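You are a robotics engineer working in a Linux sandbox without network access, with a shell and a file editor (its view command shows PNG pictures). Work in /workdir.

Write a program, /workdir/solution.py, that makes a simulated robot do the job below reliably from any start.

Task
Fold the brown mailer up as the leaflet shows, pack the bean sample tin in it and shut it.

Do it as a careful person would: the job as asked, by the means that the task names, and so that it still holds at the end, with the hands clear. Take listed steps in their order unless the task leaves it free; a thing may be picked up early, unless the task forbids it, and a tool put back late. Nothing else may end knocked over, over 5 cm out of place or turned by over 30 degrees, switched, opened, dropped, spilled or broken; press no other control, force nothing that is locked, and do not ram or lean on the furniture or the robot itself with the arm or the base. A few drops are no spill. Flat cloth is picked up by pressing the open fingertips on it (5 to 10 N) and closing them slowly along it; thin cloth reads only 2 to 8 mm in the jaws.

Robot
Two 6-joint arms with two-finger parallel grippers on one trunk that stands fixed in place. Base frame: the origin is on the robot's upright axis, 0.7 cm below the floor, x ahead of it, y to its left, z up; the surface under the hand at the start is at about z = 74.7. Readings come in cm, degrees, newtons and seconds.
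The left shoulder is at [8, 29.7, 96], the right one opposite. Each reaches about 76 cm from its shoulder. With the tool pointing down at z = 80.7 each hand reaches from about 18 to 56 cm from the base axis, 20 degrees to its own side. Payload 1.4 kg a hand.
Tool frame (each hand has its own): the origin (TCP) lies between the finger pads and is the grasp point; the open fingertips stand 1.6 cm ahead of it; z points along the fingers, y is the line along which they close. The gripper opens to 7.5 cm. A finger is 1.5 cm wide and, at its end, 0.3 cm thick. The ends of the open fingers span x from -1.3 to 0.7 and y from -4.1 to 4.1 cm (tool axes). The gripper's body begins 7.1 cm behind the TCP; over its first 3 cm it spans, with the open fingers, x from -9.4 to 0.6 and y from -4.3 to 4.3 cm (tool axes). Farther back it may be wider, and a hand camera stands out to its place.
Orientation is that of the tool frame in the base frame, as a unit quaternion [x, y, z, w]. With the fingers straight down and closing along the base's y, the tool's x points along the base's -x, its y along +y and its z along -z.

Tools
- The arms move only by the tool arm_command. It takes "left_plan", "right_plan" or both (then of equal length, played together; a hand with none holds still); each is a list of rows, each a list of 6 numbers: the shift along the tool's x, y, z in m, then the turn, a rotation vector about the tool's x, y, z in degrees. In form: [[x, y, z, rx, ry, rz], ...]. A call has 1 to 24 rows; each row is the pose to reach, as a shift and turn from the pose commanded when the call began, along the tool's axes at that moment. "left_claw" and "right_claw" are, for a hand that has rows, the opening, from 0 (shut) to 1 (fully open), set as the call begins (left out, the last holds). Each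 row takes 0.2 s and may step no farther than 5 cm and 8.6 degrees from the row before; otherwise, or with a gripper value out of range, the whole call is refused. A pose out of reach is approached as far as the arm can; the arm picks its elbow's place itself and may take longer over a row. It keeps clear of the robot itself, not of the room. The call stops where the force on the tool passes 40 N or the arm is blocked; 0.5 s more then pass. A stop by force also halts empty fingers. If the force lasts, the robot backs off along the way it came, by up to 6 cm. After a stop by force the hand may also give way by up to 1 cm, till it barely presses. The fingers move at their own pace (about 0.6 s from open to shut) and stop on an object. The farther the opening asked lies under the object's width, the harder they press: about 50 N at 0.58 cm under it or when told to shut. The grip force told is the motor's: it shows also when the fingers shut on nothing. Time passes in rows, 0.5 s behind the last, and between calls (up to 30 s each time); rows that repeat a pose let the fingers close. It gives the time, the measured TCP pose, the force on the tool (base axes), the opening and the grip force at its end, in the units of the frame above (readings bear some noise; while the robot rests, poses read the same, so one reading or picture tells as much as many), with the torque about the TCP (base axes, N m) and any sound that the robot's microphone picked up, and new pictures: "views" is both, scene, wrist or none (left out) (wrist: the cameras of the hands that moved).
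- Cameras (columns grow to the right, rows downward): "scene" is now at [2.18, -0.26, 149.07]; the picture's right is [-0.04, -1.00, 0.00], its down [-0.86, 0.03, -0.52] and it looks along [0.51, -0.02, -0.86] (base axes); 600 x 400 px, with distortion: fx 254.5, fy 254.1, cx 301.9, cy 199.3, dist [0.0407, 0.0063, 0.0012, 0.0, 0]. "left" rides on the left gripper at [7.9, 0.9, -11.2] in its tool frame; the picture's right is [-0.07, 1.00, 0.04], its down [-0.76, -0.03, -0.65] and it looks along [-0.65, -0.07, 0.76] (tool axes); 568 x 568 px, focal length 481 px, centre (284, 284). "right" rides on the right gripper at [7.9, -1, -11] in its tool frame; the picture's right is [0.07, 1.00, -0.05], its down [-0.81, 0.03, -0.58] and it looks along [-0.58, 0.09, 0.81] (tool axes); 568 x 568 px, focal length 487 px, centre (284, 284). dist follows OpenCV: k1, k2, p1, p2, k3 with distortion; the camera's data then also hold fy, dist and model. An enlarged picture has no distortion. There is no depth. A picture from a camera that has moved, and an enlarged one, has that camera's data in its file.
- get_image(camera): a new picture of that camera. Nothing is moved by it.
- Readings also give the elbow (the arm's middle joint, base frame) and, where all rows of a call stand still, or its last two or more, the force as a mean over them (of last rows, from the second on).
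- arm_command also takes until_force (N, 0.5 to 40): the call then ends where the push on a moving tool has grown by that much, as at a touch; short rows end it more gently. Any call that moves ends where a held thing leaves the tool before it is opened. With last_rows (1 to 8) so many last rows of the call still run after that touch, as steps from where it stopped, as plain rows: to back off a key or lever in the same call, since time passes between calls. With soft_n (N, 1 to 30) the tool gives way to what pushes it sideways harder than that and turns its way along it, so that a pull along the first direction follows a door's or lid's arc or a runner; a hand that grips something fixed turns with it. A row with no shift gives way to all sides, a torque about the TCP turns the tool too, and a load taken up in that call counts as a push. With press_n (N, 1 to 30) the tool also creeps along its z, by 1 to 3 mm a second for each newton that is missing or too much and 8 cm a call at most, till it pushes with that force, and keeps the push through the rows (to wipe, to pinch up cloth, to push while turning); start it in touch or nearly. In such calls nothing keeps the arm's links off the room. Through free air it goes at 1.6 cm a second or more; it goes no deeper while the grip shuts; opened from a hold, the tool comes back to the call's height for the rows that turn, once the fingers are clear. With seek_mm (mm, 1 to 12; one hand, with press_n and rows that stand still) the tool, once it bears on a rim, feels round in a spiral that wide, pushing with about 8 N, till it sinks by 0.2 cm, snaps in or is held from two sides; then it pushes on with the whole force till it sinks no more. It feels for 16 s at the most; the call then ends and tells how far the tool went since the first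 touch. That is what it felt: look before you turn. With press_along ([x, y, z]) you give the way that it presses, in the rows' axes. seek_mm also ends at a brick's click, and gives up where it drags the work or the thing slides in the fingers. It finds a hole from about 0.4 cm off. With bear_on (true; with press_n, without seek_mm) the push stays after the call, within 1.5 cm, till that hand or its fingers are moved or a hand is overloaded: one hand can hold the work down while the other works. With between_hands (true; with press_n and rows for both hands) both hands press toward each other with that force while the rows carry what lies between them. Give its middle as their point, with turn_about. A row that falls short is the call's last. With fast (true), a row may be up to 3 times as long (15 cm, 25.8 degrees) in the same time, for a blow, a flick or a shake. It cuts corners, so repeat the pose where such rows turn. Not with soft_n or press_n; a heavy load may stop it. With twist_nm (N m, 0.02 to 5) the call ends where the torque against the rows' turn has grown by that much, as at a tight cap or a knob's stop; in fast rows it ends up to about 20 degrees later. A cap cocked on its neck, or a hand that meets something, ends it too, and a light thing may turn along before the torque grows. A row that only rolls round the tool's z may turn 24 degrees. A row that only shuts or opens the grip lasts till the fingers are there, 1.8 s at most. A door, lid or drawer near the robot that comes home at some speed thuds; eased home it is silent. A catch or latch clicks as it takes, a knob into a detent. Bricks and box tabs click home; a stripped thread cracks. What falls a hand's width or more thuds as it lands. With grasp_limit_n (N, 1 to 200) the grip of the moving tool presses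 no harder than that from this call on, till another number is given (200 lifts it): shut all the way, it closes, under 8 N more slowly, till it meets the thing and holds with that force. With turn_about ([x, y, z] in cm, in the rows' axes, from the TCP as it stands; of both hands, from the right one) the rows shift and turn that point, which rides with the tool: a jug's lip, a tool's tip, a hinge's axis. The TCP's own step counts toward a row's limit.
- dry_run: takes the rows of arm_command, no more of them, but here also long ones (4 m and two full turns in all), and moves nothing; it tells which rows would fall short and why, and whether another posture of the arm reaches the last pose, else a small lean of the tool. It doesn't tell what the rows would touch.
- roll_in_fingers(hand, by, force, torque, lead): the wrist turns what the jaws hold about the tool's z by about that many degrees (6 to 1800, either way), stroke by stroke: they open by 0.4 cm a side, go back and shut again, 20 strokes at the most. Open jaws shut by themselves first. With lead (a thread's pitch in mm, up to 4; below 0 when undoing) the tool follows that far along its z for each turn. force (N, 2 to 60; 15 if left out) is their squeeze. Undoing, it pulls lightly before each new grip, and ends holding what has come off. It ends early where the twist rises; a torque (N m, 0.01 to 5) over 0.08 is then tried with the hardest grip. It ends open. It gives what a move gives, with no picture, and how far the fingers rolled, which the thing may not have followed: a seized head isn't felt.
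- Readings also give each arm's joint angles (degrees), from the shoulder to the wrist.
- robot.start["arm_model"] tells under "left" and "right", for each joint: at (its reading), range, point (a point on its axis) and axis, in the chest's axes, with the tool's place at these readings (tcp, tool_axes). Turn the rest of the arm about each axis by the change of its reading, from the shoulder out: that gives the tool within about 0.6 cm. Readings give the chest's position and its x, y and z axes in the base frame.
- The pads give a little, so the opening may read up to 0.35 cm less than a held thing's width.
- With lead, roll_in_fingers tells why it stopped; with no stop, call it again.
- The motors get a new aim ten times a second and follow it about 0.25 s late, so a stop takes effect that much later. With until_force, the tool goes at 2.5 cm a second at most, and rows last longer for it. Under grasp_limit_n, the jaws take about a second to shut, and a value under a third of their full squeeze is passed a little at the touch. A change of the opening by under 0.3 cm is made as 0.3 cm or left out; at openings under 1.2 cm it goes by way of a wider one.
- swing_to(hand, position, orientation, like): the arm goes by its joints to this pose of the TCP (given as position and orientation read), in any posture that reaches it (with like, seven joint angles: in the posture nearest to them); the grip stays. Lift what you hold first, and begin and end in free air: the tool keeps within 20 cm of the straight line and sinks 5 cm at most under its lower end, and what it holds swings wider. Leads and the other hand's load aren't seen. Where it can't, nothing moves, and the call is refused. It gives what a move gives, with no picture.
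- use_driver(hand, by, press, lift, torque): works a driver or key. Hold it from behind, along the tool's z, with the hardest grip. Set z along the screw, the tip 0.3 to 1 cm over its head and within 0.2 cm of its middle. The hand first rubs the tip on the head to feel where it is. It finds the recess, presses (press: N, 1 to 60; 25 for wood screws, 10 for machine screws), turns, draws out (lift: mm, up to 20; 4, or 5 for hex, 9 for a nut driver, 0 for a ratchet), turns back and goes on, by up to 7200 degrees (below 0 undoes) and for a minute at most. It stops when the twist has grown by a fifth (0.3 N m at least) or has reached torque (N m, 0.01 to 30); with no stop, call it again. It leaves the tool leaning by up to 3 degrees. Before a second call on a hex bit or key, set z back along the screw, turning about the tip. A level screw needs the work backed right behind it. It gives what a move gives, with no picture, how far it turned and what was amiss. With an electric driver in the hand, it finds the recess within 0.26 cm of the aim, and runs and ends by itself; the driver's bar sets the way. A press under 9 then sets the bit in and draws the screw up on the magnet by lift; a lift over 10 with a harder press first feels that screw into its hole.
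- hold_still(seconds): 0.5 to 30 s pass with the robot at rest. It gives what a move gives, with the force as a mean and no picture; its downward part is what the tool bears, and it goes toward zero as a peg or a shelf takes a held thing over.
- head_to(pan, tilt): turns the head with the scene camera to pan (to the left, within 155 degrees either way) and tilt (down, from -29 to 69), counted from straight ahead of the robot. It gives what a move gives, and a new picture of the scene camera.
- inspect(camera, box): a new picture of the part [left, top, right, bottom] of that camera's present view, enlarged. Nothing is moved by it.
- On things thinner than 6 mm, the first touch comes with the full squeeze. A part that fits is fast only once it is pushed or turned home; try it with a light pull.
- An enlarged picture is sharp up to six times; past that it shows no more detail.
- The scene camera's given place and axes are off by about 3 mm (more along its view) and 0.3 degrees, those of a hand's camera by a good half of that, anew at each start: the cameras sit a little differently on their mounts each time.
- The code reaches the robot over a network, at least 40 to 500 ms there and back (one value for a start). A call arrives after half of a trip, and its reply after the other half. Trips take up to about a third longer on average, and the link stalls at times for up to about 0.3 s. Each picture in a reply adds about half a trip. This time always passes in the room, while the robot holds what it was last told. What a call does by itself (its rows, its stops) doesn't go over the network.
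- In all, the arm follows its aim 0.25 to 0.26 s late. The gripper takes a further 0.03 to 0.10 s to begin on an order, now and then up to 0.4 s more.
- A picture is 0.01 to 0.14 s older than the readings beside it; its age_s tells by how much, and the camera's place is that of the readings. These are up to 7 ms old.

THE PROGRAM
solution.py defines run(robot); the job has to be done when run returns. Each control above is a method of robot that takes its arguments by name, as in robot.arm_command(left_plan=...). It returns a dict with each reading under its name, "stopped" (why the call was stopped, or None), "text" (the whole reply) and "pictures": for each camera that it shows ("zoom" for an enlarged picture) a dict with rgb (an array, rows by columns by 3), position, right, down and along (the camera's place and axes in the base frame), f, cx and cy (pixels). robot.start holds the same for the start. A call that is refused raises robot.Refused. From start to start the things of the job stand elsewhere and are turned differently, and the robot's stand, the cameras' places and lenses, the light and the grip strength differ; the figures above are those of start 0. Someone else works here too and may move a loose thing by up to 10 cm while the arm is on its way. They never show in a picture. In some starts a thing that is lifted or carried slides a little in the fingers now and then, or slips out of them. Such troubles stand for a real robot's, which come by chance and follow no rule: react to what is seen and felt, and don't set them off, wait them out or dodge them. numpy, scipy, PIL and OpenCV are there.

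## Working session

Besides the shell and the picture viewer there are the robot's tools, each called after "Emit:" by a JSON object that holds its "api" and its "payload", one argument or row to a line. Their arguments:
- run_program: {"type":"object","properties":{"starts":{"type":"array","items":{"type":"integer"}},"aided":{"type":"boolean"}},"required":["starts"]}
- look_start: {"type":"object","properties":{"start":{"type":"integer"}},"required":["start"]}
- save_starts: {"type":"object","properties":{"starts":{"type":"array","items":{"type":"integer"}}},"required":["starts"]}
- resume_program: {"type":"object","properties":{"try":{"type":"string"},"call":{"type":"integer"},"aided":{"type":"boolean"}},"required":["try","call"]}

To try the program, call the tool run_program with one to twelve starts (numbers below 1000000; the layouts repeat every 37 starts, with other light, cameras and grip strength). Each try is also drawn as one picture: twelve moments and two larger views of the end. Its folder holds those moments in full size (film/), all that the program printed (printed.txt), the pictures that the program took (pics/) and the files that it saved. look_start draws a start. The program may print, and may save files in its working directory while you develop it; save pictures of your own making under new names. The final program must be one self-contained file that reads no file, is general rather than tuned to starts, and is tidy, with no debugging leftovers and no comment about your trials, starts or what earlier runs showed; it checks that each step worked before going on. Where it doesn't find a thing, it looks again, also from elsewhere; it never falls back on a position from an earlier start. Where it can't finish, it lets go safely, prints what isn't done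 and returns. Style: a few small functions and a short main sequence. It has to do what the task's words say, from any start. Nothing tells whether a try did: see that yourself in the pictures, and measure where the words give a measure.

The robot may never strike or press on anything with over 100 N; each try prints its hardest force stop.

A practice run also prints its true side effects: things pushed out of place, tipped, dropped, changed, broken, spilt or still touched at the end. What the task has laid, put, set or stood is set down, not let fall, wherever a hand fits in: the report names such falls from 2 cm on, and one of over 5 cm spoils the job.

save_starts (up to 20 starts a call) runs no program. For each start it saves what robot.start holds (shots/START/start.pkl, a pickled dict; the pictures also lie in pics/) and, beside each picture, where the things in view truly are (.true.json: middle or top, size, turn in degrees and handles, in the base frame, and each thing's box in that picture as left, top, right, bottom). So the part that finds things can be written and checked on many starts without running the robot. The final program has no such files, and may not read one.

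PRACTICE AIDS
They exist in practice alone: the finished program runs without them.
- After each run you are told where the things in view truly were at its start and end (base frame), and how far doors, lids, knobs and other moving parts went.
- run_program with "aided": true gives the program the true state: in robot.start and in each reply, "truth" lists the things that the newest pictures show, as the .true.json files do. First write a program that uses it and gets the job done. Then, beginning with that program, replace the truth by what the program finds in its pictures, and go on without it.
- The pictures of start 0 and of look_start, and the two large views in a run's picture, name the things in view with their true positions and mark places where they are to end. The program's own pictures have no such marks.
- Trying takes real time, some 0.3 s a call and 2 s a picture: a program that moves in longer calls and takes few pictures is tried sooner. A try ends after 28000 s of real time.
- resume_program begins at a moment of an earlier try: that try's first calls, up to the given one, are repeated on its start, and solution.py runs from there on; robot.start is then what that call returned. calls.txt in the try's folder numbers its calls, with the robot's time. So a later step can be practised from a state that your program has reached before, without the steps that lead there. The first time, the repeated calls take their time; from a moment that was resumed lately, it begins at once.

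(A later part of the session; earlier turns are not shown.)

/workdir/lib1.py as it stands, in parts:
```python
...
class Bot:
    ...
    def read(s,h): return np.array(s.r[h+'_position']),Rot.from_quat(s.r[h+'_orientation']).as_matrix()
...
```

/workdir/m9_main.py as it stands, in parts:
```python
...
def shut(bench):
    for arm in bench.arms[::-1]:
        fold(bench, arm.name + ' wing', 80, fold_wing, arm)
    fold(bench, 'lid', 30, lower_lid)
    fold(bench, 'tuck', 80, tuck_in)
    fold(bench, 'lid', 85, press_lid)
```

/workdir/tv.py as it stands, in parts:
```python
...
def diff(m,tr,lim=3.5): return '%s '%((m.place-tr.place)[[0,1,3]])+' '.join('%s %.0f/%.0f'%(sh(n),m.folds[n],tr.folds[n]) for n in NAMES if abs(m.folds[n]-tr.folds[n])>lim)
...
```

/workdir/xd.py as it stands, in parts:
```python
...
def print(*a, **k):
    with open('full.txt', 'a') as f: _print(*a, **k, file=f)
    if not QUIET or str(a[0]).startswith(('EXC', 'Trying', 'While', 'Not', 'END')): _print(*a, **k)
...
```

```bash
cd /workdir && ls runs | tail -30 && ls runs/069_start13 && ls runs/069_start13/film && du -sh runs && df -h . | tail -1
```

```text
049_start3
050_start3
051_start3
052_start3
053_start3
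054_start3
055_start3
056_start3
057_start3
058_start3
059_start3
060_start3
061_start3
062_start3
063_start3
064_start3
065_start3
066_start13
066_start2
066_start5
067_start13
068_start1
068_start13
068_start2
068_start5
069_start1
069_start13
069_start2
069_start5
070_start13
c180.ck
c208.ck
c232.ck
c265.ck
c289.ck
c311.ck
c337.ck
c396.ck
c439.ck
c475.ck
c48.ck
c488.ck
c527.ck
c557.ck
c573.ck
c598.ck
c605.ck
c611.ck
c63.ck
c83.ck
calls.txt
film
film.png
full.txt
log.pkl
pics
printed.txt
shots.pkl
solution.py
00_0s.png
01_50s.png
02_92s.png
03_160s.png
04_244s.png
05_367s.png
06_511s.png
07_712s.png
08_896s.png
09_1103s.png
10_1295s.png
11_1509s.png
1.6G	runs
/dev/vda        252G  3.0G   79G   4% /
```

View /workdir/start0/pics/000_scene.png

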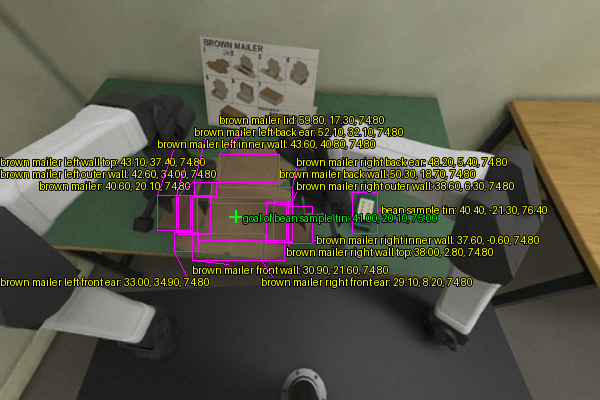

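```bash
cd /workdir && ./ft 069 13 | head -120
```

```text
bias [0 -.3 -.3 0]
## 180 left front ear 280s
 hold [4 -2] [-.3 .2 -1] [0 -1 -.2] -24 1.0
-1 4 7 9 12 15 17 21 25 28 32 36 39 45 51 57 202 pried LfrontE=28 
 LOOK 0 moved [0 0 .2] 
## 208 front 351s
 hold [4 0] [-.3 -.2 -1] [0 -1 .2] -24 1.0
 213 under l tip [-10.5 -11.4 -0] err [-.9 -.1 -0] m34 LfrontE=56 
 226 lifted l tip [-10.1 -9.1 4] err [-.5 .7 .3] m28 MOVED [-.2 -.2 0 1.3] front=70 LfrontE=68 
 LOOK 1 moved [-.1 -.3 1.4] front=35 LfrontE=38 
## 232 front 415s
 hold [4 0] [-.3 -.2 -1] [0 -1 .2] -24 1.0
 238 under l tip [-4.7 -11.8 1.4] err [-.2 -.2 .1] m34 
 258 top l tip [-4.5 -7.6 4.5] err [-.2 -.3 -.4] m49 front=88 
 LOOK 2 moved [0 0 0] front=49 
## 265 left wing 495s
 hold [6 18] [-.5 .2 -.9] [.7 -.5 -.5] -20 1.0
2 4 4 4 4 4 4 4 4 4 6 128 283 pried MOVED [.4 .5 0 -2.7] Lwing=3 
 LOOK 3 moved [.4 .4 -2.9] 
## 289 left wing 552s
 hold [12 19] [-.3 .2 -1] [-.8 -.5 .1] -20 1.0
1 2 2 2 2 2 2 2 9 123 305 pried MOVED [.8 1 0 -3.5] Lwing=50 
 LOOK 4 moved [.8 1 -3.5] 
## 311 back 611s
 hold [2 0] [-.2 .4 -.9] [.8 -.4 -.4] -21 1.0
 317 under l tip [-9.8 17.5 .1] err [-.6 -.2 .1] m40 
 330 lifted l tip [-9 7.4 10.7] err [-1 -.2 -.5] m38 MOVED [.3 -.4 0 -3.8] back=93 lid=5 
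 LOOK 5 moved [.3 -.4 -3.6] back=38 lid=1 
## 337 back 686s
 drag [40 1 74.1 -90] [-7 0 .3] [14 0 .3] 23
 LOOK 6 moved [-.7 -.4 3.2] 
 hold [16 0] [-.6 .4 -.6] [-.5 -.8 -0] -26 1.0
 short .32 short .30 short .30 390 top l tip [-7.8 -2.5 4.2] err [.2 .1 .3] m58 front=42 back=143 lid=32 RbackE=-20 LbackE=-20 LfrontE=-4 Lwing=24 
 LOOK 7 moved [0 0 0] back=88 lid=16 RbackE=-8 LbackE=-8 LfrontE=8 Lwing=38 
## 396 right back ear 843s
 plan right back ear [1.5 1.1 .7 .5 .6 .6 .3 .3 .3 .2 .3 .5 .5 .6 1.6] [(45, 0, -40), (45, 15, -20), (30, 45, -20)]
 hold [-7 -2] [.5 .4 -.8] [.8 -.6 .1] -20 1.0
 short .11 432 top r tip [6.6 5.1 1.6] err [.2 -.1 -.5] m20 MOVED [.5 0 0 2.1] back=64 RbackE=56 
 LOOK 8 moved [.5 0 2.1] RbackE=52 
## 439 right back ear 950s
 plan right back ear [.5 .3 .2 .2 .2 .1 0 .1 0 1.8] [(60, 0, -40), (60, 30, -40), (45, 45, -40)]
 hold [-3 0] [.3 .2 -1] [0 -1 -.2] -20 1.0
 short -.18 469 top r tip [6.4 6.5 2.8] err [0 .3 .3] m26 RbackE=166 
 LOOK 9 moved [0 0 .2] RbackE=98 
## 475 hold the front wall upright 1048s
 hold [5 -2] [-.3 .2 -1] [.4 -.9 -.3] -20 1.0
 485 pinched .25 l tip [-5.6 -6.9 3.7] err [.4 -.2 .7] m48 front=90 
 LOOK 10 moved [.1 -.1 -.3] 
## 488 right front ear 1117s
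 plan right front ear [.8 .5 .4 .4 .3 .2 .2 .2 .2 .2 .2 .8 2.1 2.4] [(0, 30, 60), (45, 30, 0), (45, -15, 20)]
 short -.22 524 top r tip [6.8 -5.2 3.8] err [.2 -.3 -0] m41 RfrontE=28 
 LOOK 11 moved [0 0 0] 
## 527 right front ear 1295s
 plan right front ear [.6 .4 .3 .2 .2 .2 .2 .2 .2 .8 2.1 2.4] [(45, 15, 20), (45, 15, 20), (45, -15, 20)]
 short -.39 554 top r tip [6.7 -5.4 3.7] err [.2 -.5 -.1] m41 RfrontE=171 
 LOOK 12 moved [0 0 .2] RfrontE=94 
## 557 back 1432s
 plan tuck [2.1 1.6 1.4 1.2] [(60, 15, -60), (60, 15, -60), (45, 15, -60), (45, 15, -60)]
 >> the left forearm leant on something, up to 4 N
 >> the left forearm leant on something, up to 4 N
 short 1.64 >> the left forearm leant on something, up to 6 N
 short 1.60 >> the left forearm leant on something, up to 7 N
 short 1.50 >> the left forearm leant on something, up to 7 N
 569 top r tip [7.7 4.4 21.1] err [.2 1.6 -.1] m53 back=89 
 >> the left forearm leant on something, up to 7 N
 LOOK 13 moved [0 0 -.3] 
## 573 right inner 1530s
-1 2 4 5 7 8 9 11 13 16 20 23 26 29 33 37 40 46 55 595 pried Rinner=22 
 LOOK 14 moved [.1 .1 .7] 
## 598 right outer 1655s
 600 under r tip [23.1 -.9 .5] err [.4 -.1 .1] m36 front=77 
 602 top r tip [13.3 2 9.4] err [5.7 2 -2.1] m46 MOVED [1.5 1.9 0 6.6] back=85 Router=41 Rtop=13 Rinner=51 Rwing=6 
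 LOOK 15 moved [1.4 1.8 6.1] Router=22 Rtop=1 Rinner=24 Rwing=2 
## 605 right outer 1738s
 607 under r tip [20.3 -.8 5.6] err [-.6 0 .4] m50 Rinner=29 
 608 top r tip [13.7 2 9.2] err [6.6 1.9 -2.2] m57 MOVED [1.2 1.8 0 6.5] Router=53 Rtop=5 
 LOOK 16 moved [1.2 1.8 5.9] Router=26 Rtop=1 Rinner=24 
## 611 right outer 1821s
 613 under r tip [19.3 -1.4 6.1] err [-1.1 -.6 .2] m50 Router=30 
 614 top r tip [13.9 1.8 9.3] err [6.8 1.8 -2.1] m60 MOVED [1 1.7 0 6.1] Router=54 Rtop=4 Rinner=30 
 LOOK 17 moved [1 1.7 5.7] lid=13 Router=27 Rtop=1 Rinner=24 
```

View /workdir/runs/069_start13/film.png

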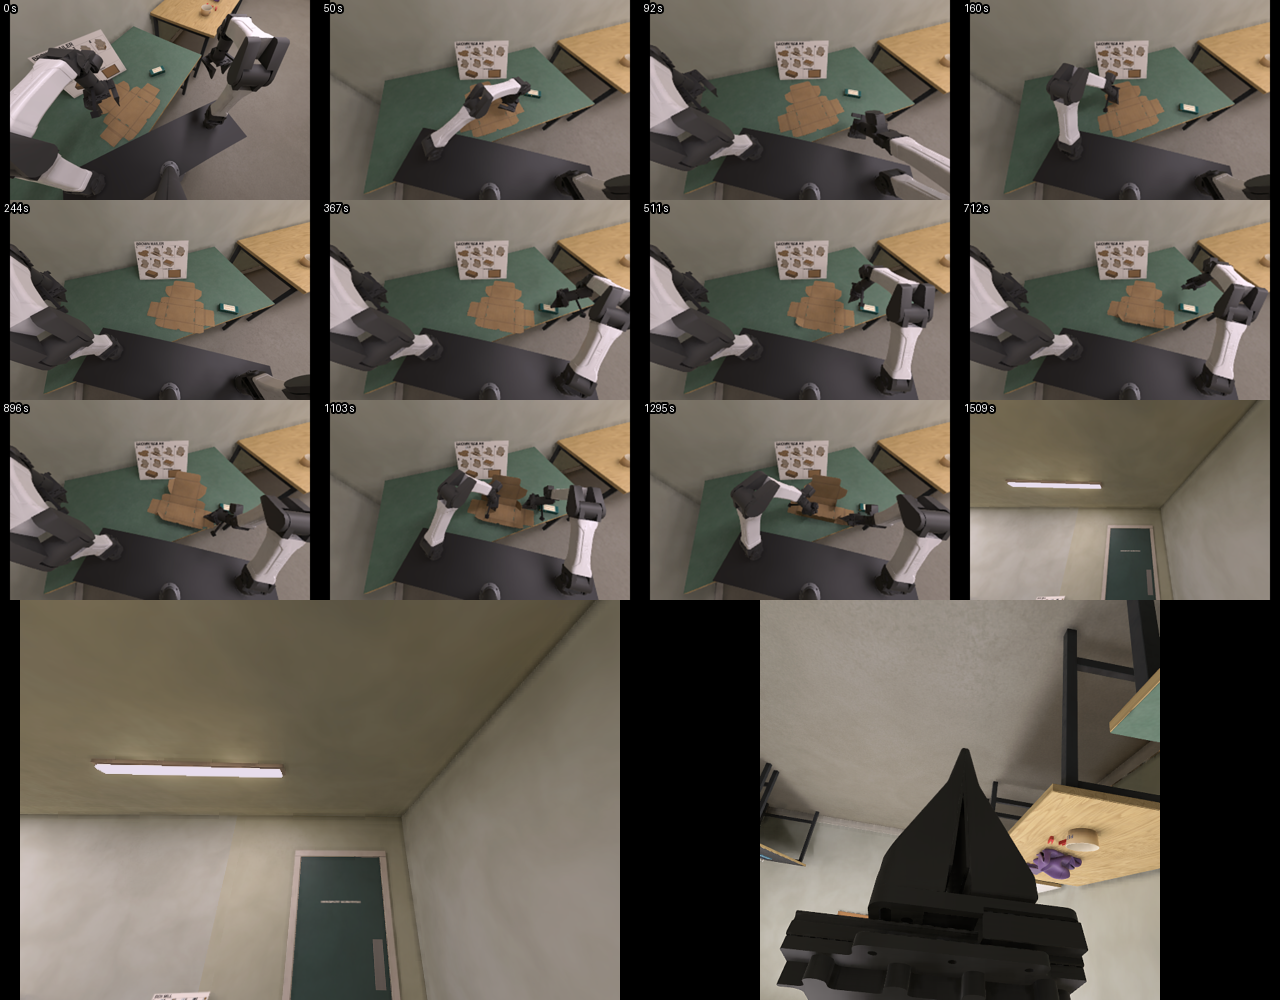

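```bash
cd /workdir && for r in 048 049 050 051 052 053 054 055 060; do echo "== $r"; grep -v '^ *hold\|^ *plan\|ARMS\|LIMIT' runs/${r}_start3/printed.txt | sed 's/  */ /g; s/\[ /[/g; s/\. / /g; s/\.\]/]/g; s/ \]/]/g; s/-0 /0 /g; s/\([^0-9]\)0\./\1./g' | grep -i 'over\|down\|shut\|seat\|click\|top' | cut -c1-150 | tail -12; done
```

```text
== 048
266 10 r tip [9.5 -.6 8.4] err [-1.3 -.1 .6] m39 Rinner=41 Rtop=9 Router=90 Rfront ear=90 front=91 Rback ear=91 back=76 
268 30 r tip [9.1 -.6 8.2] err [-1 -.1 1] m41 Rinner=43 Rtop=14 
270 50 r tip [9 -.5 8] err [-.7 0 1.5] m43 Rtop=18 
272 70 r tip [8.8 -.5 7.8] err [-.8 0 2.1] m47 Rtop=26 
274 88 r tip [8.7 -.5 7.5] err [-1.2 0 2.5] m51 Rinner=40 Rtop=34 
276 shut .00 r tip [9.9 -.4 6.9] err [-.6 .1 2.7] m61 Rtop=55 Rinner=35 Rback ear=97 
 >> stopped in row 7 (right hand): the force on the tool passed its limit at 45 N (the readings are from after the stop); the commande
EXC Failed('the right hand was stopped') [('main', 1221), ('roll_side', 1130), ('stroke', 770)]
== 049
265 up r tip [11.2 -.8 7.5] err [-.2 -.3 -0] m30 Rtop=4 Rinner=28 Router=90 Rfront ear=90 Rback ear=90 back=76 
267 10 r tip [10.3 -.8 7] err [-.4 -.3 -.2] m31 Rtop=10 Rinner=42 front=91 
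269 30 r tip [9.8 -.8 6.1] err [-.2 -.3 -.4] m32 Rtop=14 Rinner=64 
271 50 r tip [10.3 -.8 4.7] err [.6 -.3 -1.1] m34 Rtop=12 Router=88 Rinner=106 Rback ear=89 
275 88 r tip [10.6 -.7 4.6] err [.5 -.2 .1] m43 Rtop=14 
277 shut 1.90 r tip [10.1 -.7 4.9] err [-.4 -.2 .7] m61 Rtop=30 Rinner=116 back=79 
279 down 2.72 r tip [9.6 -.6 2.9] err [-.9 -.1 1.1] m60 Rtop=35 
281 shut .82 r tip [10.5 -.5 2.3] err [0 0 .5] m60 Rinner=124 Rtop=56 back=82 
283 off Rinner=72 Rfront ear=88 Rtop=27 Router=51 Rback ear=81 
== 050
265 up r tip [11.6 -.7 7] err [-.2 -.2 .1] m30 Rtop=3 Rinner=27 Router=90 Rfront ear=90 Rback ear=90 back=76 
267 10 r tip [10.3 -.8 6.9] err [-.9 -.3 .2] m30 Rtop=10 Rinner=40 front=90 
269 30 r tip [9.8 -.9 6.5] err [-.9 -.4 .3] m31 Rtop=14 Rinner=51 
273 70 r tip [10.3 -.9 4.6] err [-.1 -.4 -.4] m37 Rtop=12 Rinner=107 Rback ear=89 
277 shut 2.07 r tip [10 -.9 5] err [-.5 -.4 .8] m61 Rtop=25 Rinner=115 back=78 
279 down 2.89 r tip [9.6 -.9 3.2] err [-.9 -.4 1.4] m60 Rtop=29 
281 shut 1.56 r tip [10.2 -.6 3.1] err [-.3 -.1 1.3] m60 Rinner=122 Rtop=49 back=81 
283 off Rinner=76 Rtop=25 Rfront ear=88 Router=55 Rback ear=82 
== 051
265 up r tip [11.9 -.7 6.4] err [-.2 -.2 .1] m30 Rtop=3 Rinner=27 Router=90 Rfront ear=90 Rback ear=90 back=76 
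267 10 r tip [11.2 -.6 6.1] err [-.5 -.1 -.1] m30 Rtop=11 Rinner=41 front=90 
269 30 r tip [11.1 -.6 6] err [-.1 -.1 .1] m31 Rtop=14 Rinner=50 
271 50 r tip [11.2 -.7 5.1] err [.3 -.2 -.4] m33 Rtop=21 Router=88 Rinner=94 Rback ear=89 
273 70 r tip [11.6 -.7 5.1] err [.6 -.2 -.1] m36 Rtop=19 Rinner=101 
277 shut 1.22 r tip [10.3 -.6 6.1] err [-.2 -.1 1.9] m61 Rtop=17 Rinner=118 
279 down 2.07 r tip [10 -.6 4.5] err [-.5 -.1 2.7] m60 Rtop=26 Rinner=116 
281 shut 1.70 r tip [10.1 -.3 4.7] err [-.4 .2 2.9] m60 Rtop=34 Rinner=119 
283 off Rinner=81 Rtop=17 Router=60 Rback ear=83 
== 052
265 up r tip [11.9 -.8 6.4] err [-.2 -.3 0] m30 Rtop=3 Rinner=26 Router=90 Rfront ear=90 Rback ear=90 back=76 
267 25 r tip [10.7 -.8 5.5] err [-.5 -.3 -.3] m31 Rtop=32 Rinner=48 front=90 Rback ear=93 
269 55 r tip [10.7 -.8 5.2] err [-.2 -.3 -.1] m33 Rtop=49 Rback ear=96 
271 85 r tip [11 -.8 5.3] err [-.2 -.3 .6] m39 Rtop=47 Rinner=60 
273 down 2.35 r tip [9.6 -.6 5.3] err [-.6 -.1 .8] m62 Rtop=34 Rinner=99 Rback ear=92 
275 down 2.04 r tip [10.1 -.9 4.6] err [-.1 -.4 2.6] m60 Rinner=108 
277 shut 1.60 r tip [10.1 -.6 5.1] err [-.4 -.1 3.1] m60 Rtop=35 Rinner=116 
279 shut 1.94 r tip [10 -.6 3.3] err [-.5 -.1 1.3] m60 Rtop=46 
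281 shut .82 r tip [10.5 -.6 3.1] err [0 -.1 1.1] m60 Rinner=123 Rtop=56 
283 off Rinner=75 Rfront ear=88 Rtop=30 Router=57 Rback ear=83 
== 053
 short -.71187 top r tip [5.9 6.1 3] err [-.4 .6 .9] m19 Rback ear=164 back=76 front=20 Lfront ear=9 
EXC Failed('the right hand was stopped on its way') [('main', 1227), ('fold_ears', 1058), ('sweep', 932), ('reach', 756), ('travel', 662)]
== 054
242 top r tip [7 -.8 10.8] err [0 -.9 -.6] m48 Rinner=41 Rtop=7 Router=89 
244 raised Rinner=26 Rtop=1 Router=44 
248 up r tip [11.7 -.7 6.5] err [-.3 -.2 .2] m31 Rtop=4 Rinner=30 Router=90 
250 25 r tip [10.6 -.7 5.6] err [-.6 -.2 -.2] m32 Rtop=25 Rinner=56 front=91 
252 55 r tip [10.6 -.7 4.9] err [-.4 -.2 -.3] m35 Rtop=51 
254 85 r tip [11.4 -1.2 3.7] err [.1 -.7 -1] m40 Rtop=82 Router=88 Rfront ear=90 Rinner=69 
256 down 2.28 r tip [9.9 -2.7 2.2] err [-.3 -2.2 -2.3] m62 Rtop=94 
258 down 2.07 r tip [9.8 -2.5 2.2] err [-.4 -2 .2] m60 Rinner=77 Rtop=87 
260 shut 1.63 r tip [10.1 -2.5 2.2] err [-.4 -2 .2] m60 Rinner=94 Rtop=76 
262 shut 1.77 r tip [10.2 -2.2 1.2] err [-.3 -1.7 -.8] m60 Rinner=109 Rtop=70 
264 shut .85 r tip [10.5 -2.2 1.2] err [0 -1.7 -.8] m60 Rtop=72 
266 off Rtop=74 Rinner=105 
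== 055
 >> heard: click, click
270 seat r tip [10.5 -.3 6.1] err [.2 -.3 -.4] m43 Rtop=91 Rinner=88 
 short -.02289 top l tip [-6.2 5.2 2.4] err [.3 0 .3] m26 MOVED [-.5 .3 0 .8] tilt 0 Lback ear=172 
 short -.64297 top l tip [-6.3 -5.6 3.7] err [.2 -.6 -.1] m40 Lfront ear=172 
315 top l tip [-6.7 -.6 10.7] err [0 -.7 -.6] m51 lid=-2 
328 down 2.58 l tip [-10.3 -2.9 .4] err [-.1 -2.4 -1] m63 Lfront ear=79 
330 shut .20 l tip [-10.3 -2.7 .4] err [.2 -2.2 -1] m63 Lfront ear=92 
EXC Failed('the left hand was stopped on its way') [('main', 1251), ('left_side', 1248), ('seat_side', 1157), ('reach', 756), ('travel', 662)]
== 060
 short -.44302 top l tip [-12.7 10.5 12.1] err [.2 .5 .7] m37 Lwing=-48 back=87 lid=-4 
326 top l tip [-7.8 -.9 11.1] err [.2 -.8 -.4] m50 Linner=30 Ltop=9 Louter=90 
328 raised Linner=17 Ltop=1 Louter=45 
333 25 l tip [-10.1 -1.3 5] err [1.1 -.8 -.8] m39 Ltop=68 Lfront ear=93 Louter=90 Linner=34 
335 55 l tip [-10 -2.6 3.6] err [1 -2.1 -1.6] m40 Lfront ear=91 Louter=88 Ltop=92 Lback ear=93 
337 80 l tip [-10.7 -2.5 3.3] err [.5 -2 -1.5] m43 Lfront ear=90 Ltop=98 Linner=46 Lback ear=90 
339 down 2.69 l tip [-9.5 -2.6 1.3] err [.7 -2.1 -.1] m62 Linner=63 
341 shut .88 l tip [-10.4 -2.5 1.3] err [.1 -2 -.1] m62 Linner=104 Ltop=76 
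 >> heard: click, click
344 off Ltop=80 Linner=99 
351 seat l tip [-10.4 -.3 6.3] err [-.1 -.3 -.2] m47 Ltop=90 Linner=89 
```

```bash
cd /workdir && T=1 W=120 ./ft 069 13 '## 396' '## 439' | cut -d'~' -f2- | sed 's/r tip//; s/ m[0-9]* / /' | tail -30; T=1 W=120 ./ft 069 13 '## 488' '## 527' | cut -d'~' -f2- | sed 's/r tip//; s/ m[0-9]* / /' | head -22
```

```text
## 396 right back ear 843s
 plan right back ear [1.5 1.1 .7 .5 .6 .6 .3 .3 .3 .2 .3 .5 .5 .6 1.6] [(45, 0, -40), (45, 15, -20), (30, 45, -20)]
 hold [-7 -2] [.5 .4 -.8] [.8 -.6 .1] -20 1.0
 x[0 .2 0]  [13.8 9.7 2] err [-.1 -.2 -0] 
 x[.1 .1 .1]  [14.5 8.7 2] err [-.1 .1 -.1] 
 x[.2 .5 .2]  [14.8 6.7 1.9] err [0 -.5 -.2] RbackE=12 
 x[.2 .6 .4]  [14.8 5.8 2] err [0 -.2 -.2] RbackE=22 
 x[.5 1.5 .5]  [14.3 4.7 2.1] err [-.2 -.5 -.1] RbackE=38 
 x[.5 1.2 .4]  [14 4.6 2.3] err [0 .4 .1] RbackE=41 
 x[.5 .8 .3]  [13.3 3.9 2.3] err [0 .5 0] RbackE=57 
 x[.7 .9 .3]  [12.1 2.7 2.3] err [-.3 -.1 .1] RbackE=77 
 x[.8 .6 0]  [11.3 2.8 2.5] err [-.1 .3 .3] RbackE=88 
 x[.8 -1.5 -.7]  [10.3 2.8 2.4] err [0 .4 .2] RbackE=101 
 x[2.2 1.7 1.3]  [8.8 1.6 2.2] err [-.6 -1 -.1] back=69 RbackE=92 
 x[1.1 -1.4 -1.4]  [8.8 3.9 2.6] err [.4 .9 .3] MOVED [.5 0 0 2.1] back=64 RbackE=56 
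 x[.4 -1 .5]  [7.9 3.5 1.7] err [.2 0 -.5] MOVED [.5 0 0 2.1] back=64 RbackE=56 
 x[1.1 -2.5 -.7]  [6.7 4.7 2.4] err [-.2 .5 .3] MOVED [.5 0 0 2.1] back=64 RbackE=56 
 x[.4 -1.8 1.1]  [6.6 5.1 1.6] err [.2 -.1 -.5] MOVED [.5 0 0 2.1] back=64 RbackE=56 
 short .11 432 top  [6.6 5.1 1.6] err [.2 -.1 -.5] MOVED [.5 0 0 2.1] back=64 RbackE=56 
 LOOK 8 moved [.5 0 2.1] RbackE=52 
## 439 right back ear 950s
## 488 right front ear 1117s
 plan right front ear [.8 .5 .4 .4 .3 .2 .2 .2 .2 .2 .2 .8 2.1 2.4] [(0, 30, 60), (45, 30, 0), (45, -15, 20)]
 x[0 .3 .2]  [14.4 -9.1 3.6] err [0 -.4 -.2] 
 x[.2 .1 -0]  [14.5 -7.1 4] err [-.3 .4 .2] 
 x[0 -.3 -.1]  [15.1 -5.8 3.9] err [.3 .4 .1] RfrontE=14 
 x[.6 -1.7 -1]  [14.4 -4.7 4.1] err [-.2 .5 .3] RfrontE=28 
 x[.7 .7 .5]  [13.9 -4.6 3.7] err [-.2 -.4 -.2] RfrontE=33 
 x[.4 -1.4 -.4]  [13.4 -2.8 4] err [.1 .6 .2] RfrontE=56 
 x[.9 .1 .6]  [12.2 -3.2 3.6] err [-.3 -.4 -.2] RfrontE=69 
 x[2.6 -1 -1.1]  [11.1 -2.2 4.3] err [-.4 .3 .5] RfrontE=38 
 x[1.7 -3 -1.2]  [10.8 -1.6 3.8] err [.3 .7 0] RfrontE=38 
 x[2.1 .2 .6]  [9.4 -4.1 3.3] err [-.1 -1.6 -.5] RfrontE=28 
 x[2.1 .6 .4]  [8.4 -3.3 4] err [-.1 -.5 .2] RfrontE=28 
 x[2.1 1.5 .5]  [7.7 -3.8 3.8] err [0 -.5 -0] RfrontE=28 
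 x[2.1 1.3 .5]  [7 -3.9 3.8] err [0 .2 0] RfrontE=28 
 x[1.9 1.5 .5]  [6.8 -5.2 3.8] err [.2 -.3 -0] RfrontE=28 
 short -.22 524 top  [6.8 -5.2 3.8] err [.2 -.3 -0] RfrontE=28 
 LOOK 11 moved [0 0 0] 
## 527 right front ear 1295s
```

```bash
cd /workdir && for s in 1 2 5; do echo "=== $s"; grep station runs/069_start$s/full.txt | cut -c1-60; W=135 ./ft 069 $s bias 'right back ear' | grep -v 'LOOK\|under\|^##' | head -24; done
```

```text
=== 1
station [ 41.   13.   73.3 -90. ] blank [ 41.5  20.1  73.3 -
bias [.3 .3 -.1 .2]
 hold [4 -2] [-.3 .2 -1] [.4 -.9 -.3] -24 1.0
-1 4 8 12 16 21 25 29 32 35 39 43 47 51 56 222 pried LfrontE=28 
 hold [6 0] [-.3 -.2 -1] [0 -1 .2] -24 1.0
 246 lifted l tip [-10.4 -9.6 3.4] err [-.8 .2 -.2] m16 MOVED [.7 -.6 .8 -2.5] tilt 4 front=26 Router=4 RbackE=4 Rwing=3 Louter=-13 Lfr
 hold [6 0] [-.3 -.2 -1] [0 -1 .2] -24 1.0
 272 lifted l tip [-10.3 -9.5 3.2] err [-.7 .3 -.4] m14 MOVED [.9 -.6 .5 -3.6] tilt 3 front=35 Louter=-8 LfrontE=58 
 hold [4 0] [-.3 -.2 -1] [1 0 -.3] -24 1.0
 295 lifted l tip [-10.1 -9.4 3.3] err [-.5 .4 -.4] m11 MOVED [.6 -.6 .4 -3.1] tilt 2 front=47 Louter=-5 
 drag [41 13 73.3 -90] [-7 9.5 .3] [14 0 .3] 27
 hold [6 0] [-.3 -.2 -1] [.8 -.5 -.1] -24 .9
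 351 top l tip [-4.1 -8 4.8] err [.2 -.7 -.2] m43 MOVED [.6 -.4 0 -3.5] front=76 
 drag [41 13 73.3 -90] [-7 9.5 .3] [14 0 .3] 27
 hold [12 19] [-.2 .4 -.9] [.4 -.8 -.5] -16 .2
1 3 6 7 13 22 47 387 pried MOVED [.2 .2 0 -1.1] Rwing=0 Lwing=23 
 hold [2 -1] [-.3 .2 -1] [1 0 -.3] -21 1.0
 412 lifted l tip [-8.4 7.6 11.2] err [-.4 0 -0] m32 MOVED [.9 -.9 0 -7.1] back=97 lid=4 Lwing=31 
 drag [41 13 73.3 -90] [-7 0 .3] [14 0 .3] 26
 hold [18 0] [-.3 .2 -1] [-.5 -.9 -0] -26 1.0
 short .19 short .18 short .18 479 top l tip [-7.9 -2.2 4.2] err [.1 .4 .3] m56 back=146 lid=30 RbackE=-24 LbackE=-24 LfrontE=2 Lwing=1
=== 2
station [ 41.   15.   74.5 -90. ] blank [ 27.6  22.9  74.5 -
bias [0 0 .2 -.2]
 hold [4 -2] [-.3 .2 -1] [.8 -.5 -.3] -24 1.0
-3 4 9 13 16 21 26 31 35 40 46 53 62 178 pried LfrontE=31 
 hold [4 0] [-.3 -.2 -1] [-.8 -.5 .3] -19 .2
 202 lifted l tip [-10.4 -9.4 3.7] err [-.8 .4 .1] m14 MOVED [.7 -.4 .5 -2] tilt 3 front=39 Router=3 RbackE=3 Louter=-5 
 hold [4 0] [-.5 -.2 -.9] [.7 -.6 -.3] -19 .2
 235 top l tip [-4.3 -8.3 4.9] err [-.1 -1 -0] m43 MOVED [.6 -.3 -.1 -2.8] front=73 Router=0 
 hold [6 18] [-.2 .4 -.9] [-.9 -.5 -0] -13 -.4
0 3 5 8 10 16 35 255 pried MOVED [.3 .3 0 -1.4] Lwing=12 
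 hold [6 18] [-.2 .4 -.9] [-.9 -.5 -0] -13 -.4
0 11 58 270 pried Lwing=55 
 hold [2 -1] [-.3 .2 -1] [1 0 -.3] -21 1.0
 295 lifted l tip [-8.7 7.4 11.2] err [-.7 -.2 -.1] m31 MOVED [.6 -.6 -.1 -5.1] back=94 lid=5 
 drag [41 15 74.5 -90] [-7 0 .3] [14 0 .3] 24
 hold [18 0] [-.5 -.2 -.9] [-.3 -.9 .4] -26 1.0
 short -.10 351 top l tip [-7.9 -2.3 3.9] err [.1 .3 -0] m56 back=145 lid=33 RbackE=-19 LbackE=-19 LfrontE=-3 Lwing=24 
=== 5
station [ 41.   -1.   73.6 -88. ] blank [ 30.3   8.3  73.6 -
bias [-.2 .5 -.1 -.1]
 hold [4 -2] [-.3 .2 -1] [0 -1 -.2] -24 1.0
-3 2 5 9 12 15 19 23 27 32 38 46 73 207 pried LfrontE=38 
 hold [4 0] [-.3 -.2 -1] [0 -1 .2] -24 1.0
 232 lifted l tip [-10.1 -9.6 3.6] err [-.5 .2 -0] m26 MOVED [-.1 -.2 0 1.3] front=64 LfrontE=69 
 hold [4 0] [-.3 -.2 -1] [.5 -.9 0] -24 1.0
 267 top l tip [-4.3 -7.9 4.6] err [0 -.6 -.3] m60 front=85 
 hold [12 19] [-.3 .2 -1] [1 0 -.3] -20 1.0
-1 0 1 1 1 0 0 2 27 130 290 pried MOVED [.5 .7 0 -2.7] Lwing=17 
 hold [12 19] [-.3 .2 -1] [1 0 -.3] -20 1.0
10 111 304 pried MOVED [.4 .5 0 -2] Lwing=62 
 hold [2 0] [-.2 .4 -.9] [.8 -.4 -.4] -21 1.0
 330 lifted l tip [-8.7 7.7 10.9] err [-.7 .1 -.3] m42 MOVED [.5 -.5 0 -5.1] back=92 lid=5 
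 drag [41 -1 73.6 -88] [-21 0 .3] [0 0 .3] 23
 hold [16 0] [-.6 .4 -.6] [-.3 -.9 -.3] -26 1.0
 short .37 short .27 short .28 386 top l tip [-7.8 -2.4 4.3] err [.2 .2 .3] m60 front=38 back=145 lid=29 RbackE=-22 LbackE=-22 LfrontE=
 >> heard: thud
```

```bash
cd /workdir && cat fake.py t3.py dl.py sub.py
```

```text
# offline kinematic check: python3 fake.py  (exec it, then call trial(fn, place, folds))
exec(open('/workdir/dl.py').read())
np.set_printoptions(precision=1)
TAG=[]
def note(b,tag='',arm=None): 
    if VERB: print(tag,end=' | ')
VERB=False
def trace(*a): pass
def fmove(self,ways,step=2.5,gap=None,**o):
    n=max(map(len,ways.values()));w=[]
    for a in ways:
        if gap is not None:a.gap=gap
    P={a:[ways[a][min(k,len(ways[a])-1)] for k in range(n)] if a in ways else [a.goal]*n for a in self.arms}
    C={a:a.commands(P[a]) if a in ways else [a.command]*n for a in self.arms}
    g=min(min(ball_gap(self.left.balls(l),self.right.balls(r)) for l,r in zip(X[self.left],X[self.right])) for X in (P,C))
    if g<1.5:w.append('ARMS %.1f'%g)
    for a in ways:
        k,(q,m)=min(enumerate(inverse(a.side,*c[:2]) for c in C[a]),key=lambda t:t[1][1])
        if m<5:w.append('LIMIT %s %d/%d m%.0f %s'%(a.name,k,n,m,q.round()))
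        x,_,z,r=np.vstack([a.balls(c) for c in C[a]]).T;mo=(np.hypot(np.maximum(x-15.5,0),np.maximum(z-89.3,0))-r).min()
        if mo<1.5:w.append('MOUNT %.1f'%mo)
        B=np.vstack([a.balls(c) for c in P[a]]);idx=np.nonzero(B[:,3]>1)[0];B=B[idx];t=(B[:,2]-B[:,3]).min()-self.mailer.place[2]
        if t<.8:w.append('TABLE %.1f'%t)
        for nm in PANELS:
            M=self.mailer.balls([nm])
            if len(M) and nm not in IGNORE:
                G=(cdist(B[:,:3],M[:,:3])-B[:,3:]-.15).min(1)
                if G.min()<.6:w.append('%s:%s %.1f (%d/%d ball %d)'%(a.name[0],nm,G.min(),idx[G.argmin()]//50,n,idx[G.argmin()]%50))
    if w:
        import traceback
        print('   !',[(f.name,f.lineno) for f in traceback.extract_stack() if f.filename.startswith(('m7','m8','m9'))][-1:],*w)
    for a in ways:
        a.goal=P[a][-1];a.command=C[a][-1];a.q=a.angles_for(a.goal)[0];a.read=Pose(*forward(a.side,a.q)[:2])
    return True
Rig.move=fmove;IGNORE=set()
Arm.link_angles=lambda s:s.q
def fresh(place,folds={}):
    b=Bench(Fake);b.mailer=Mailer(place);b.mailer.folds.update(folds);b.edge=((turn(30*Z)@U)[:,None],10)
    for a in b.arms: fmove(b,{a:[a.corrected(PARKED,a.errors)]},gap=0)
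    return b

def pry(bench,arm,edge,top):
    out=PANELS[edge.panel].out;reach(bench,arm,shifted(prying(bench.mailer,edge,0),1.8*out+3*Z))
    stroke(bench,arm,[prying(bench.mailer,edge,a,3) for a in range(0,top+8,5)]);withdraw(bench,arm,3*out);bench.mailer.folds[edge.panel]=settled(top+2);return top+2
# commanded-pose check of the whole sequence with random arm errors
exec(open('/workdir/fake.py').read())
import io,contextlib
rng=np.random.default_rng(int(sys.argv[1]))
for it in range(int(sys.argv[2])):
    pl=(rng.uniform(39.3,42.7),rng.choice([-5,0,8,15]),rng.uniform(73.2,75),rng.uniform(-94,-86))
    b=fresh(pl);L,R=b.arms
    for a in b.arms: a.errors=USUAL_ERRORS+ERROR_SPREAD*rng.normal(size=24)*np.r_[.25,.3,.35,.7,.7,.7,np.ones(18)]
    print('==',np.array(pl))
    for f,*a in [(lift_ear,),(lift_front,),(raise_front,),(lift_wing,),(lift_lid,),(raise_back,),(fold_ear,R,'back'),(pinch_front,),(fold_ear,R,'front'),(nudge_back,),(lift_inner,R),(raise_side,R),(roll_side,R),(let_go,),(seat_side,R),
      (fold_ear,L,'back'),(fold_ear,L,'front'),(flatten_wing,),(lift_inner,L),(raise_side,L),(roll_side,L),(seat_side,L),(fold_wing,R),(fold_wing,L),(lower_lid,),(tuck_in,),(press_lid,)]:
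        o=io.StringIO()
        with contextlib.redirect_stdout(o):
            try:
                f(b,*a)
                if b.holder and not pinching(b): let_go(b)
                b.park(*[x for x in b.arms if x is not b.holder])
            except Failed as e: print('! FAILED',e)
        w=[m for m in re.findall(r'ARMS \S+|LIMIT \w+ \S+ m\S+|MOUNT \S+|FAILED.*',o.getvalue()) if m[0]=='F' or float(m.split()[-1].lstrip('m'))<1]
        if w: print(f.__name__,a[0].name if a else '',w)
import glob,time,pickle,os,sys
os.chdir('/workdir')
for f in sorted(glob.glob('m[1-9]_*.py')): exec(compile(open(f).read(),f,'exec'))
np.set_printoptions(precision=2,suppress=True,linewidth=200)
START=pickle.load(open('shots/0/start.pkl','rb'))
class Fake: start=START
def sub(f,a,b):
    s=open('/workdir/'+f).read();assert s.count(a)==1,(f,a,s.count(a));open('/workdir/'+f,'w').write(s.replace(a,b))
def cut(f,start,end,new):
    f='/workdir/'+f;s=open(f).read();a=s.index(start);b=s.index(end,a) if end else len(s);open(f,'w').write(s[:a]+new+s[b:])
```

```bash
cd /workdir && mkdir -p old/c8 && cp m*.py xd.py fake.py t3.py old/c8/
python3 -m cProfile -s tottime t3.py 1 1 2>&1 | head -32; cat m4_wision.py
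```

```text
== [ 41.   15.   73.5 -86.4]
         61675300 function calls (61639525 primitive calls) in 74.620 seconds

   Ordered by: internal time

   ncalls  tottime  percall  cumtime  percall filename:lineno(function)
    97074    9.726    0.000    9.726    0.000 {built-in method scipy.spatial._distance_pybind.cdist_euclidean}
  1999706    8.787    0.000    8.787    0.000 {Rodrigues}
   314152    6.874    0.000   15.599    0.000 m1_geom.py:89(inverse)
   289618    5.496    0.000   14.611    0.000 m1_geom.py:106(forward)
    90868    4.228    0.000   14.483    0.000 m1_geom.py:140(ball_gap)
   248197    2.428    0.000    7.908    0.000 numeric.py:1556(cross)
  1570760    2.126    0.000    2.126    0.000 m1_geom.py:37(atan)
  1489233    1.936    0.000    3.068    0.000 numeric.py:1420(normalize_axis_tuple)
  1999706    1.699    0.000   10.760    0.000 m1_geom.py:49(turn)
  1319103    1.533    0.000    1.533    0.000 m1_geom.py:29(sin)
  1301469    1.482    0.000    1.482    0.000 m1_geom.py:33(cos)
   113255    1.342    0.000    9.888    0.000 m1_geom.py:131(arm_balls)
   548920    1.340    0.000    2.063    0.000 _shape_base_impl.py:628(column_stack)
   855034    1.340    0.000    1.340    0.000 {method 'reduce' of 'numpy.ufunc' objects}
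   744591    1.339    0.000    4.982    0.000 numeric.py:1482(moveaxis)
   160314    1.242    0.000   10.389    0.000 m2_motion.py:46(angles_for)
  3120662    1.224    0.000    1.224    0.000 {built-in method numpy.array}
   734364    1.085    0.000    1.085    0.000 _methods.py:98(_clip)
    54947    0.988    0.000    7.034    0.000 m6_skills.py:151(touching)
   122686    0.977    0.000    1.715    0.000 function_base.py:26(linspace)
    68630    0.847    0.000    6.824    0.000 m3_model.py:78(folded)
    94297    0.678    0.000    5.916    0.000 m2_motion.py:37(corrected)
   184019    0.610    0.000    3.112    0.000 m3_model.py:74(hand)
   113255    0.598    0.000   16.895    0.000 m2_motion.py:51(balls)
   289660    0.554    0.000    1.101    0.000 fromnumeric.py:41(_wrapit)
  1026859    0.541    0.000    3.331    0.000 fromnumeric.py:51(_wrapfunc)

NAMES = list(PANELS)
CHAINS = [('back', 'lid', -1.4), ('lid', 'tuck', -2), ('right outer', 'right inner', -1.6), ('left outer', 'left inner', -1.6)]


def make_rim_pieces():
    """The ends of short pieces of all panels' rims, and the panel that each belongs to."""
    rims = [rim_points(panel.corners) for panel in PANELS.values()]
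    return (np.concatenate([np.stack([rim, np.roll(rim, -1, 0)], 1) for rim in rims]),
            np.repeat(range(len(rims)), list(map(len, rims))))


RIM_PIECES, RIM_OWNERS = make_rim_pieces()


def in_sight(points, eye, R, t):
    """Which points no panel hides from the eye, with the panels turned by R and shifted by t."""
    points, eye = (points - t[:, None]) @ R, (eye - t[:, None]) @ R
    share = points[..., 2:] - CARD / 2
    share /= points[..., 2:] - eye[..., 2:]
    cells = np.int32(np.clip(points[..., :2] + share * (eye - points)[..., :2] + 40, 0, 79) * 25)
    hit = BLANK_MAP[cells[..., 1], cells[..., 0]] == np.arange(len(R))[:, None] + 1
    return ~(hit & (share[..., 0] > .005)).any(0)


def likeness(pic, arms):
    """A function that tells how well a mailer's outline and edges agree with this picture, around the arms."""
    light = np.log(blur(pic['rgb'], .8) + 6)
    brown = light[..., 0] - light[..., 2]
    free = np.ones_like(brown)
    for *centre, radius in arms:
        depth = (centre - pic['position']) @ pic['along']
        cv2.circle(free, np.int32(project(pic, np.array(centre))), int((radius + .6) * pic['f'] / depth), 0, -1)
    low, high = np.percentile(brown, [40, 97])
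    for _ in range(3):
        low, high = (np.median(brown[(brown > (low + high) / 2) == side]) for side in (False, True))
    card = np.clip((2 * brown - low - high) / (high - low) * 1.5, -free, 1)
    down, across = np.gradient(light[..., 0]) * (signed_distance(card > .2) < -2)
    edges = np.sqrt([blur((cos(a) * down - sin(a) * across) ** 2, .8) for a in range(0, 180, 30)])
    edges = np.tanh((edges - 2 * np.median(edges[:, card > .5])).clip(0) / EDGE_STRENGTH).reshape(6, -1)

    def score(mailer):
        R, t = mailer.frames()
        ends = RIM_PIECES @ R[RIM_OWNERS].transpose(0, 2, 1) + t[RIM_OWNERS, None]
        skin = CARD / 2 * R[RIM_OWNERS, :, 2]
        a, b, *faces = np.int32(16 * project(pic, mailer.world(np.array([*ends.swapaxes(0, 1), ends[:, 0] + skin,
                                                                          ends[:, 0] - skin]))))
        shape, lines = np.zeros((2, *card.shape), np.uint8)
        for face, k in product(faces, range(len(R))):
            cv2.fillPoly(shape, [face[RIM_OWNERS == k]], 1, shift=4)
        slopes = np.round(atan(*(b - a).T[::-1]) / 30) % 6
        seen = in_sight(ends.mean(1), mailer.local(pic['position']), R, t)
        for k in range(6):
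            cv2.polylines(lines, np.stack([a, b], 1)[seen & (slopes == k)], False, k + 1, 2, shift=4)
        drawn = np.flatnonzero(lines > 0)
        return ((cv2.mean(card, shape)[0] * cv2.countNonZero(shape) + EDGE_WEIGHT * edges[lines.flat[drawn] - 1, drawn].sum())
                * (norm(pic['position'] - mailer.place[:3]) * 0 + 85 / pic['f']) ** 2 + ends[..., 2].clip(max=0).sum())
    return score


EDGE_STRENGTH, EDGE_WEIGHT = .05, 2


def fit_mailer(score, guess, loose):
    """The mailer that scores best near the guess, by its place and the angles of the loose creases."""
    def changed(x):
        return Mailer(guess.place + [x[0] / 6, x[1] / 6, 0, x[2] / 2],
                      {**guess.folds, **{name: guess.folds[name] + by for name, by in zip(loose, x[3:])}})

    def merit(x):
        mailer = changed(x)
        if not -60 < min(mailer.folds.values()) <= max(mailer.folds.values()) < 125:
            return -np.inf
        return score(mailer) - .2 * np.log1p((x[3:] / 6) ** 2).sum()
    ways = list(np.eye(3 + len(loose)))
    ways += [ways[3 + loose.index(a)] + k * ways[3 + loose.index(b)] for a, b, k in CHAINS if a in loose and b in loose]

    def climb(x, stages):
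        best = merit(x)
        for step, count, some in stages:
            for way in some:
                best, x = max([(best, x)] + [(merit(x + k * step * way), x + k * step * way)
                                             for k in range(-count, count + 1) if k], key=lambda pair: pair[0])
        return best, x
    starts = [climb(0 * ways[0], [(9, 6, ways[:3])] * 3 + [(2, 3, ways[:3])] * 2)[1]]
    starts += [0 * ways[0]] * int(norm(starts[0]) > 3)
    stages = [(4, 3, ways[3:]), (2, 2, ways), (5, 20, ways[3:]), (2, 3, ways), (4, 5, ways[3:]), (2, 2, ways)]
    _, x = max((climb(x, stages) for x in starts), key=lambda pair: pair[0])
    return changed(climb(x, [(1, 2, ways), (.5, 1, ways)] * 2)[1])
```

```bash
cd /workdir && sed -n '178,182p' runs/069_start13/calls.txt | cut -c1-150; python3 - <<'E'
import re,numpy as np
L=open('/workdir/runs/069_start13/calls.txt').read().split('\n')
T=[]
for l in L:
    m=re.match(r'\s*(\d+)\D+?(\w+)?.*?([\d.]+) ?s',l)
    n=re.findall(r'[\d.]+',l)
    if len(n)>1:T.append((int(float(n[0])),float(n[1]) if len(n)==2 else float(n[-1]),l))
t=np.array([x[1] for x in T]);d=np.diff(t)
print(' '.join('%.0f'%x for x in d[178:265]));print(' '.join('%.0f'%x for x in d[395:440]))
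E
```

```text
178 427.9 s hold_still
179 428.1 s get_image
180 434.2 s arm_command
181 439.8 s arm_command
182 442.5 s arm_command
6 6 3 3 6 2 4 2 2 2 1 1 2 1 2 2 2 2 2 2 2 2 2 3 6 2 6 3 0 9 2 3 5 4 1 1 1 1 1 1 1 1 1 1 1 1 1 5 3 5 6 2 0 9 2 3 6 4 2 1 1 1 1 1 1 1 1 1 1 1 1 1 1 1 1 1 1 1 1 3 3 6 4 6 2 0 9
17 3 3 6 1 2 2 2 1 2 1 1 2 2 1 1 1 1 1 3 1 1 1 1 1 1 1 1 1 1 1 1 1 2 1 1 5 3 6 2 6 1 0 13 4
```

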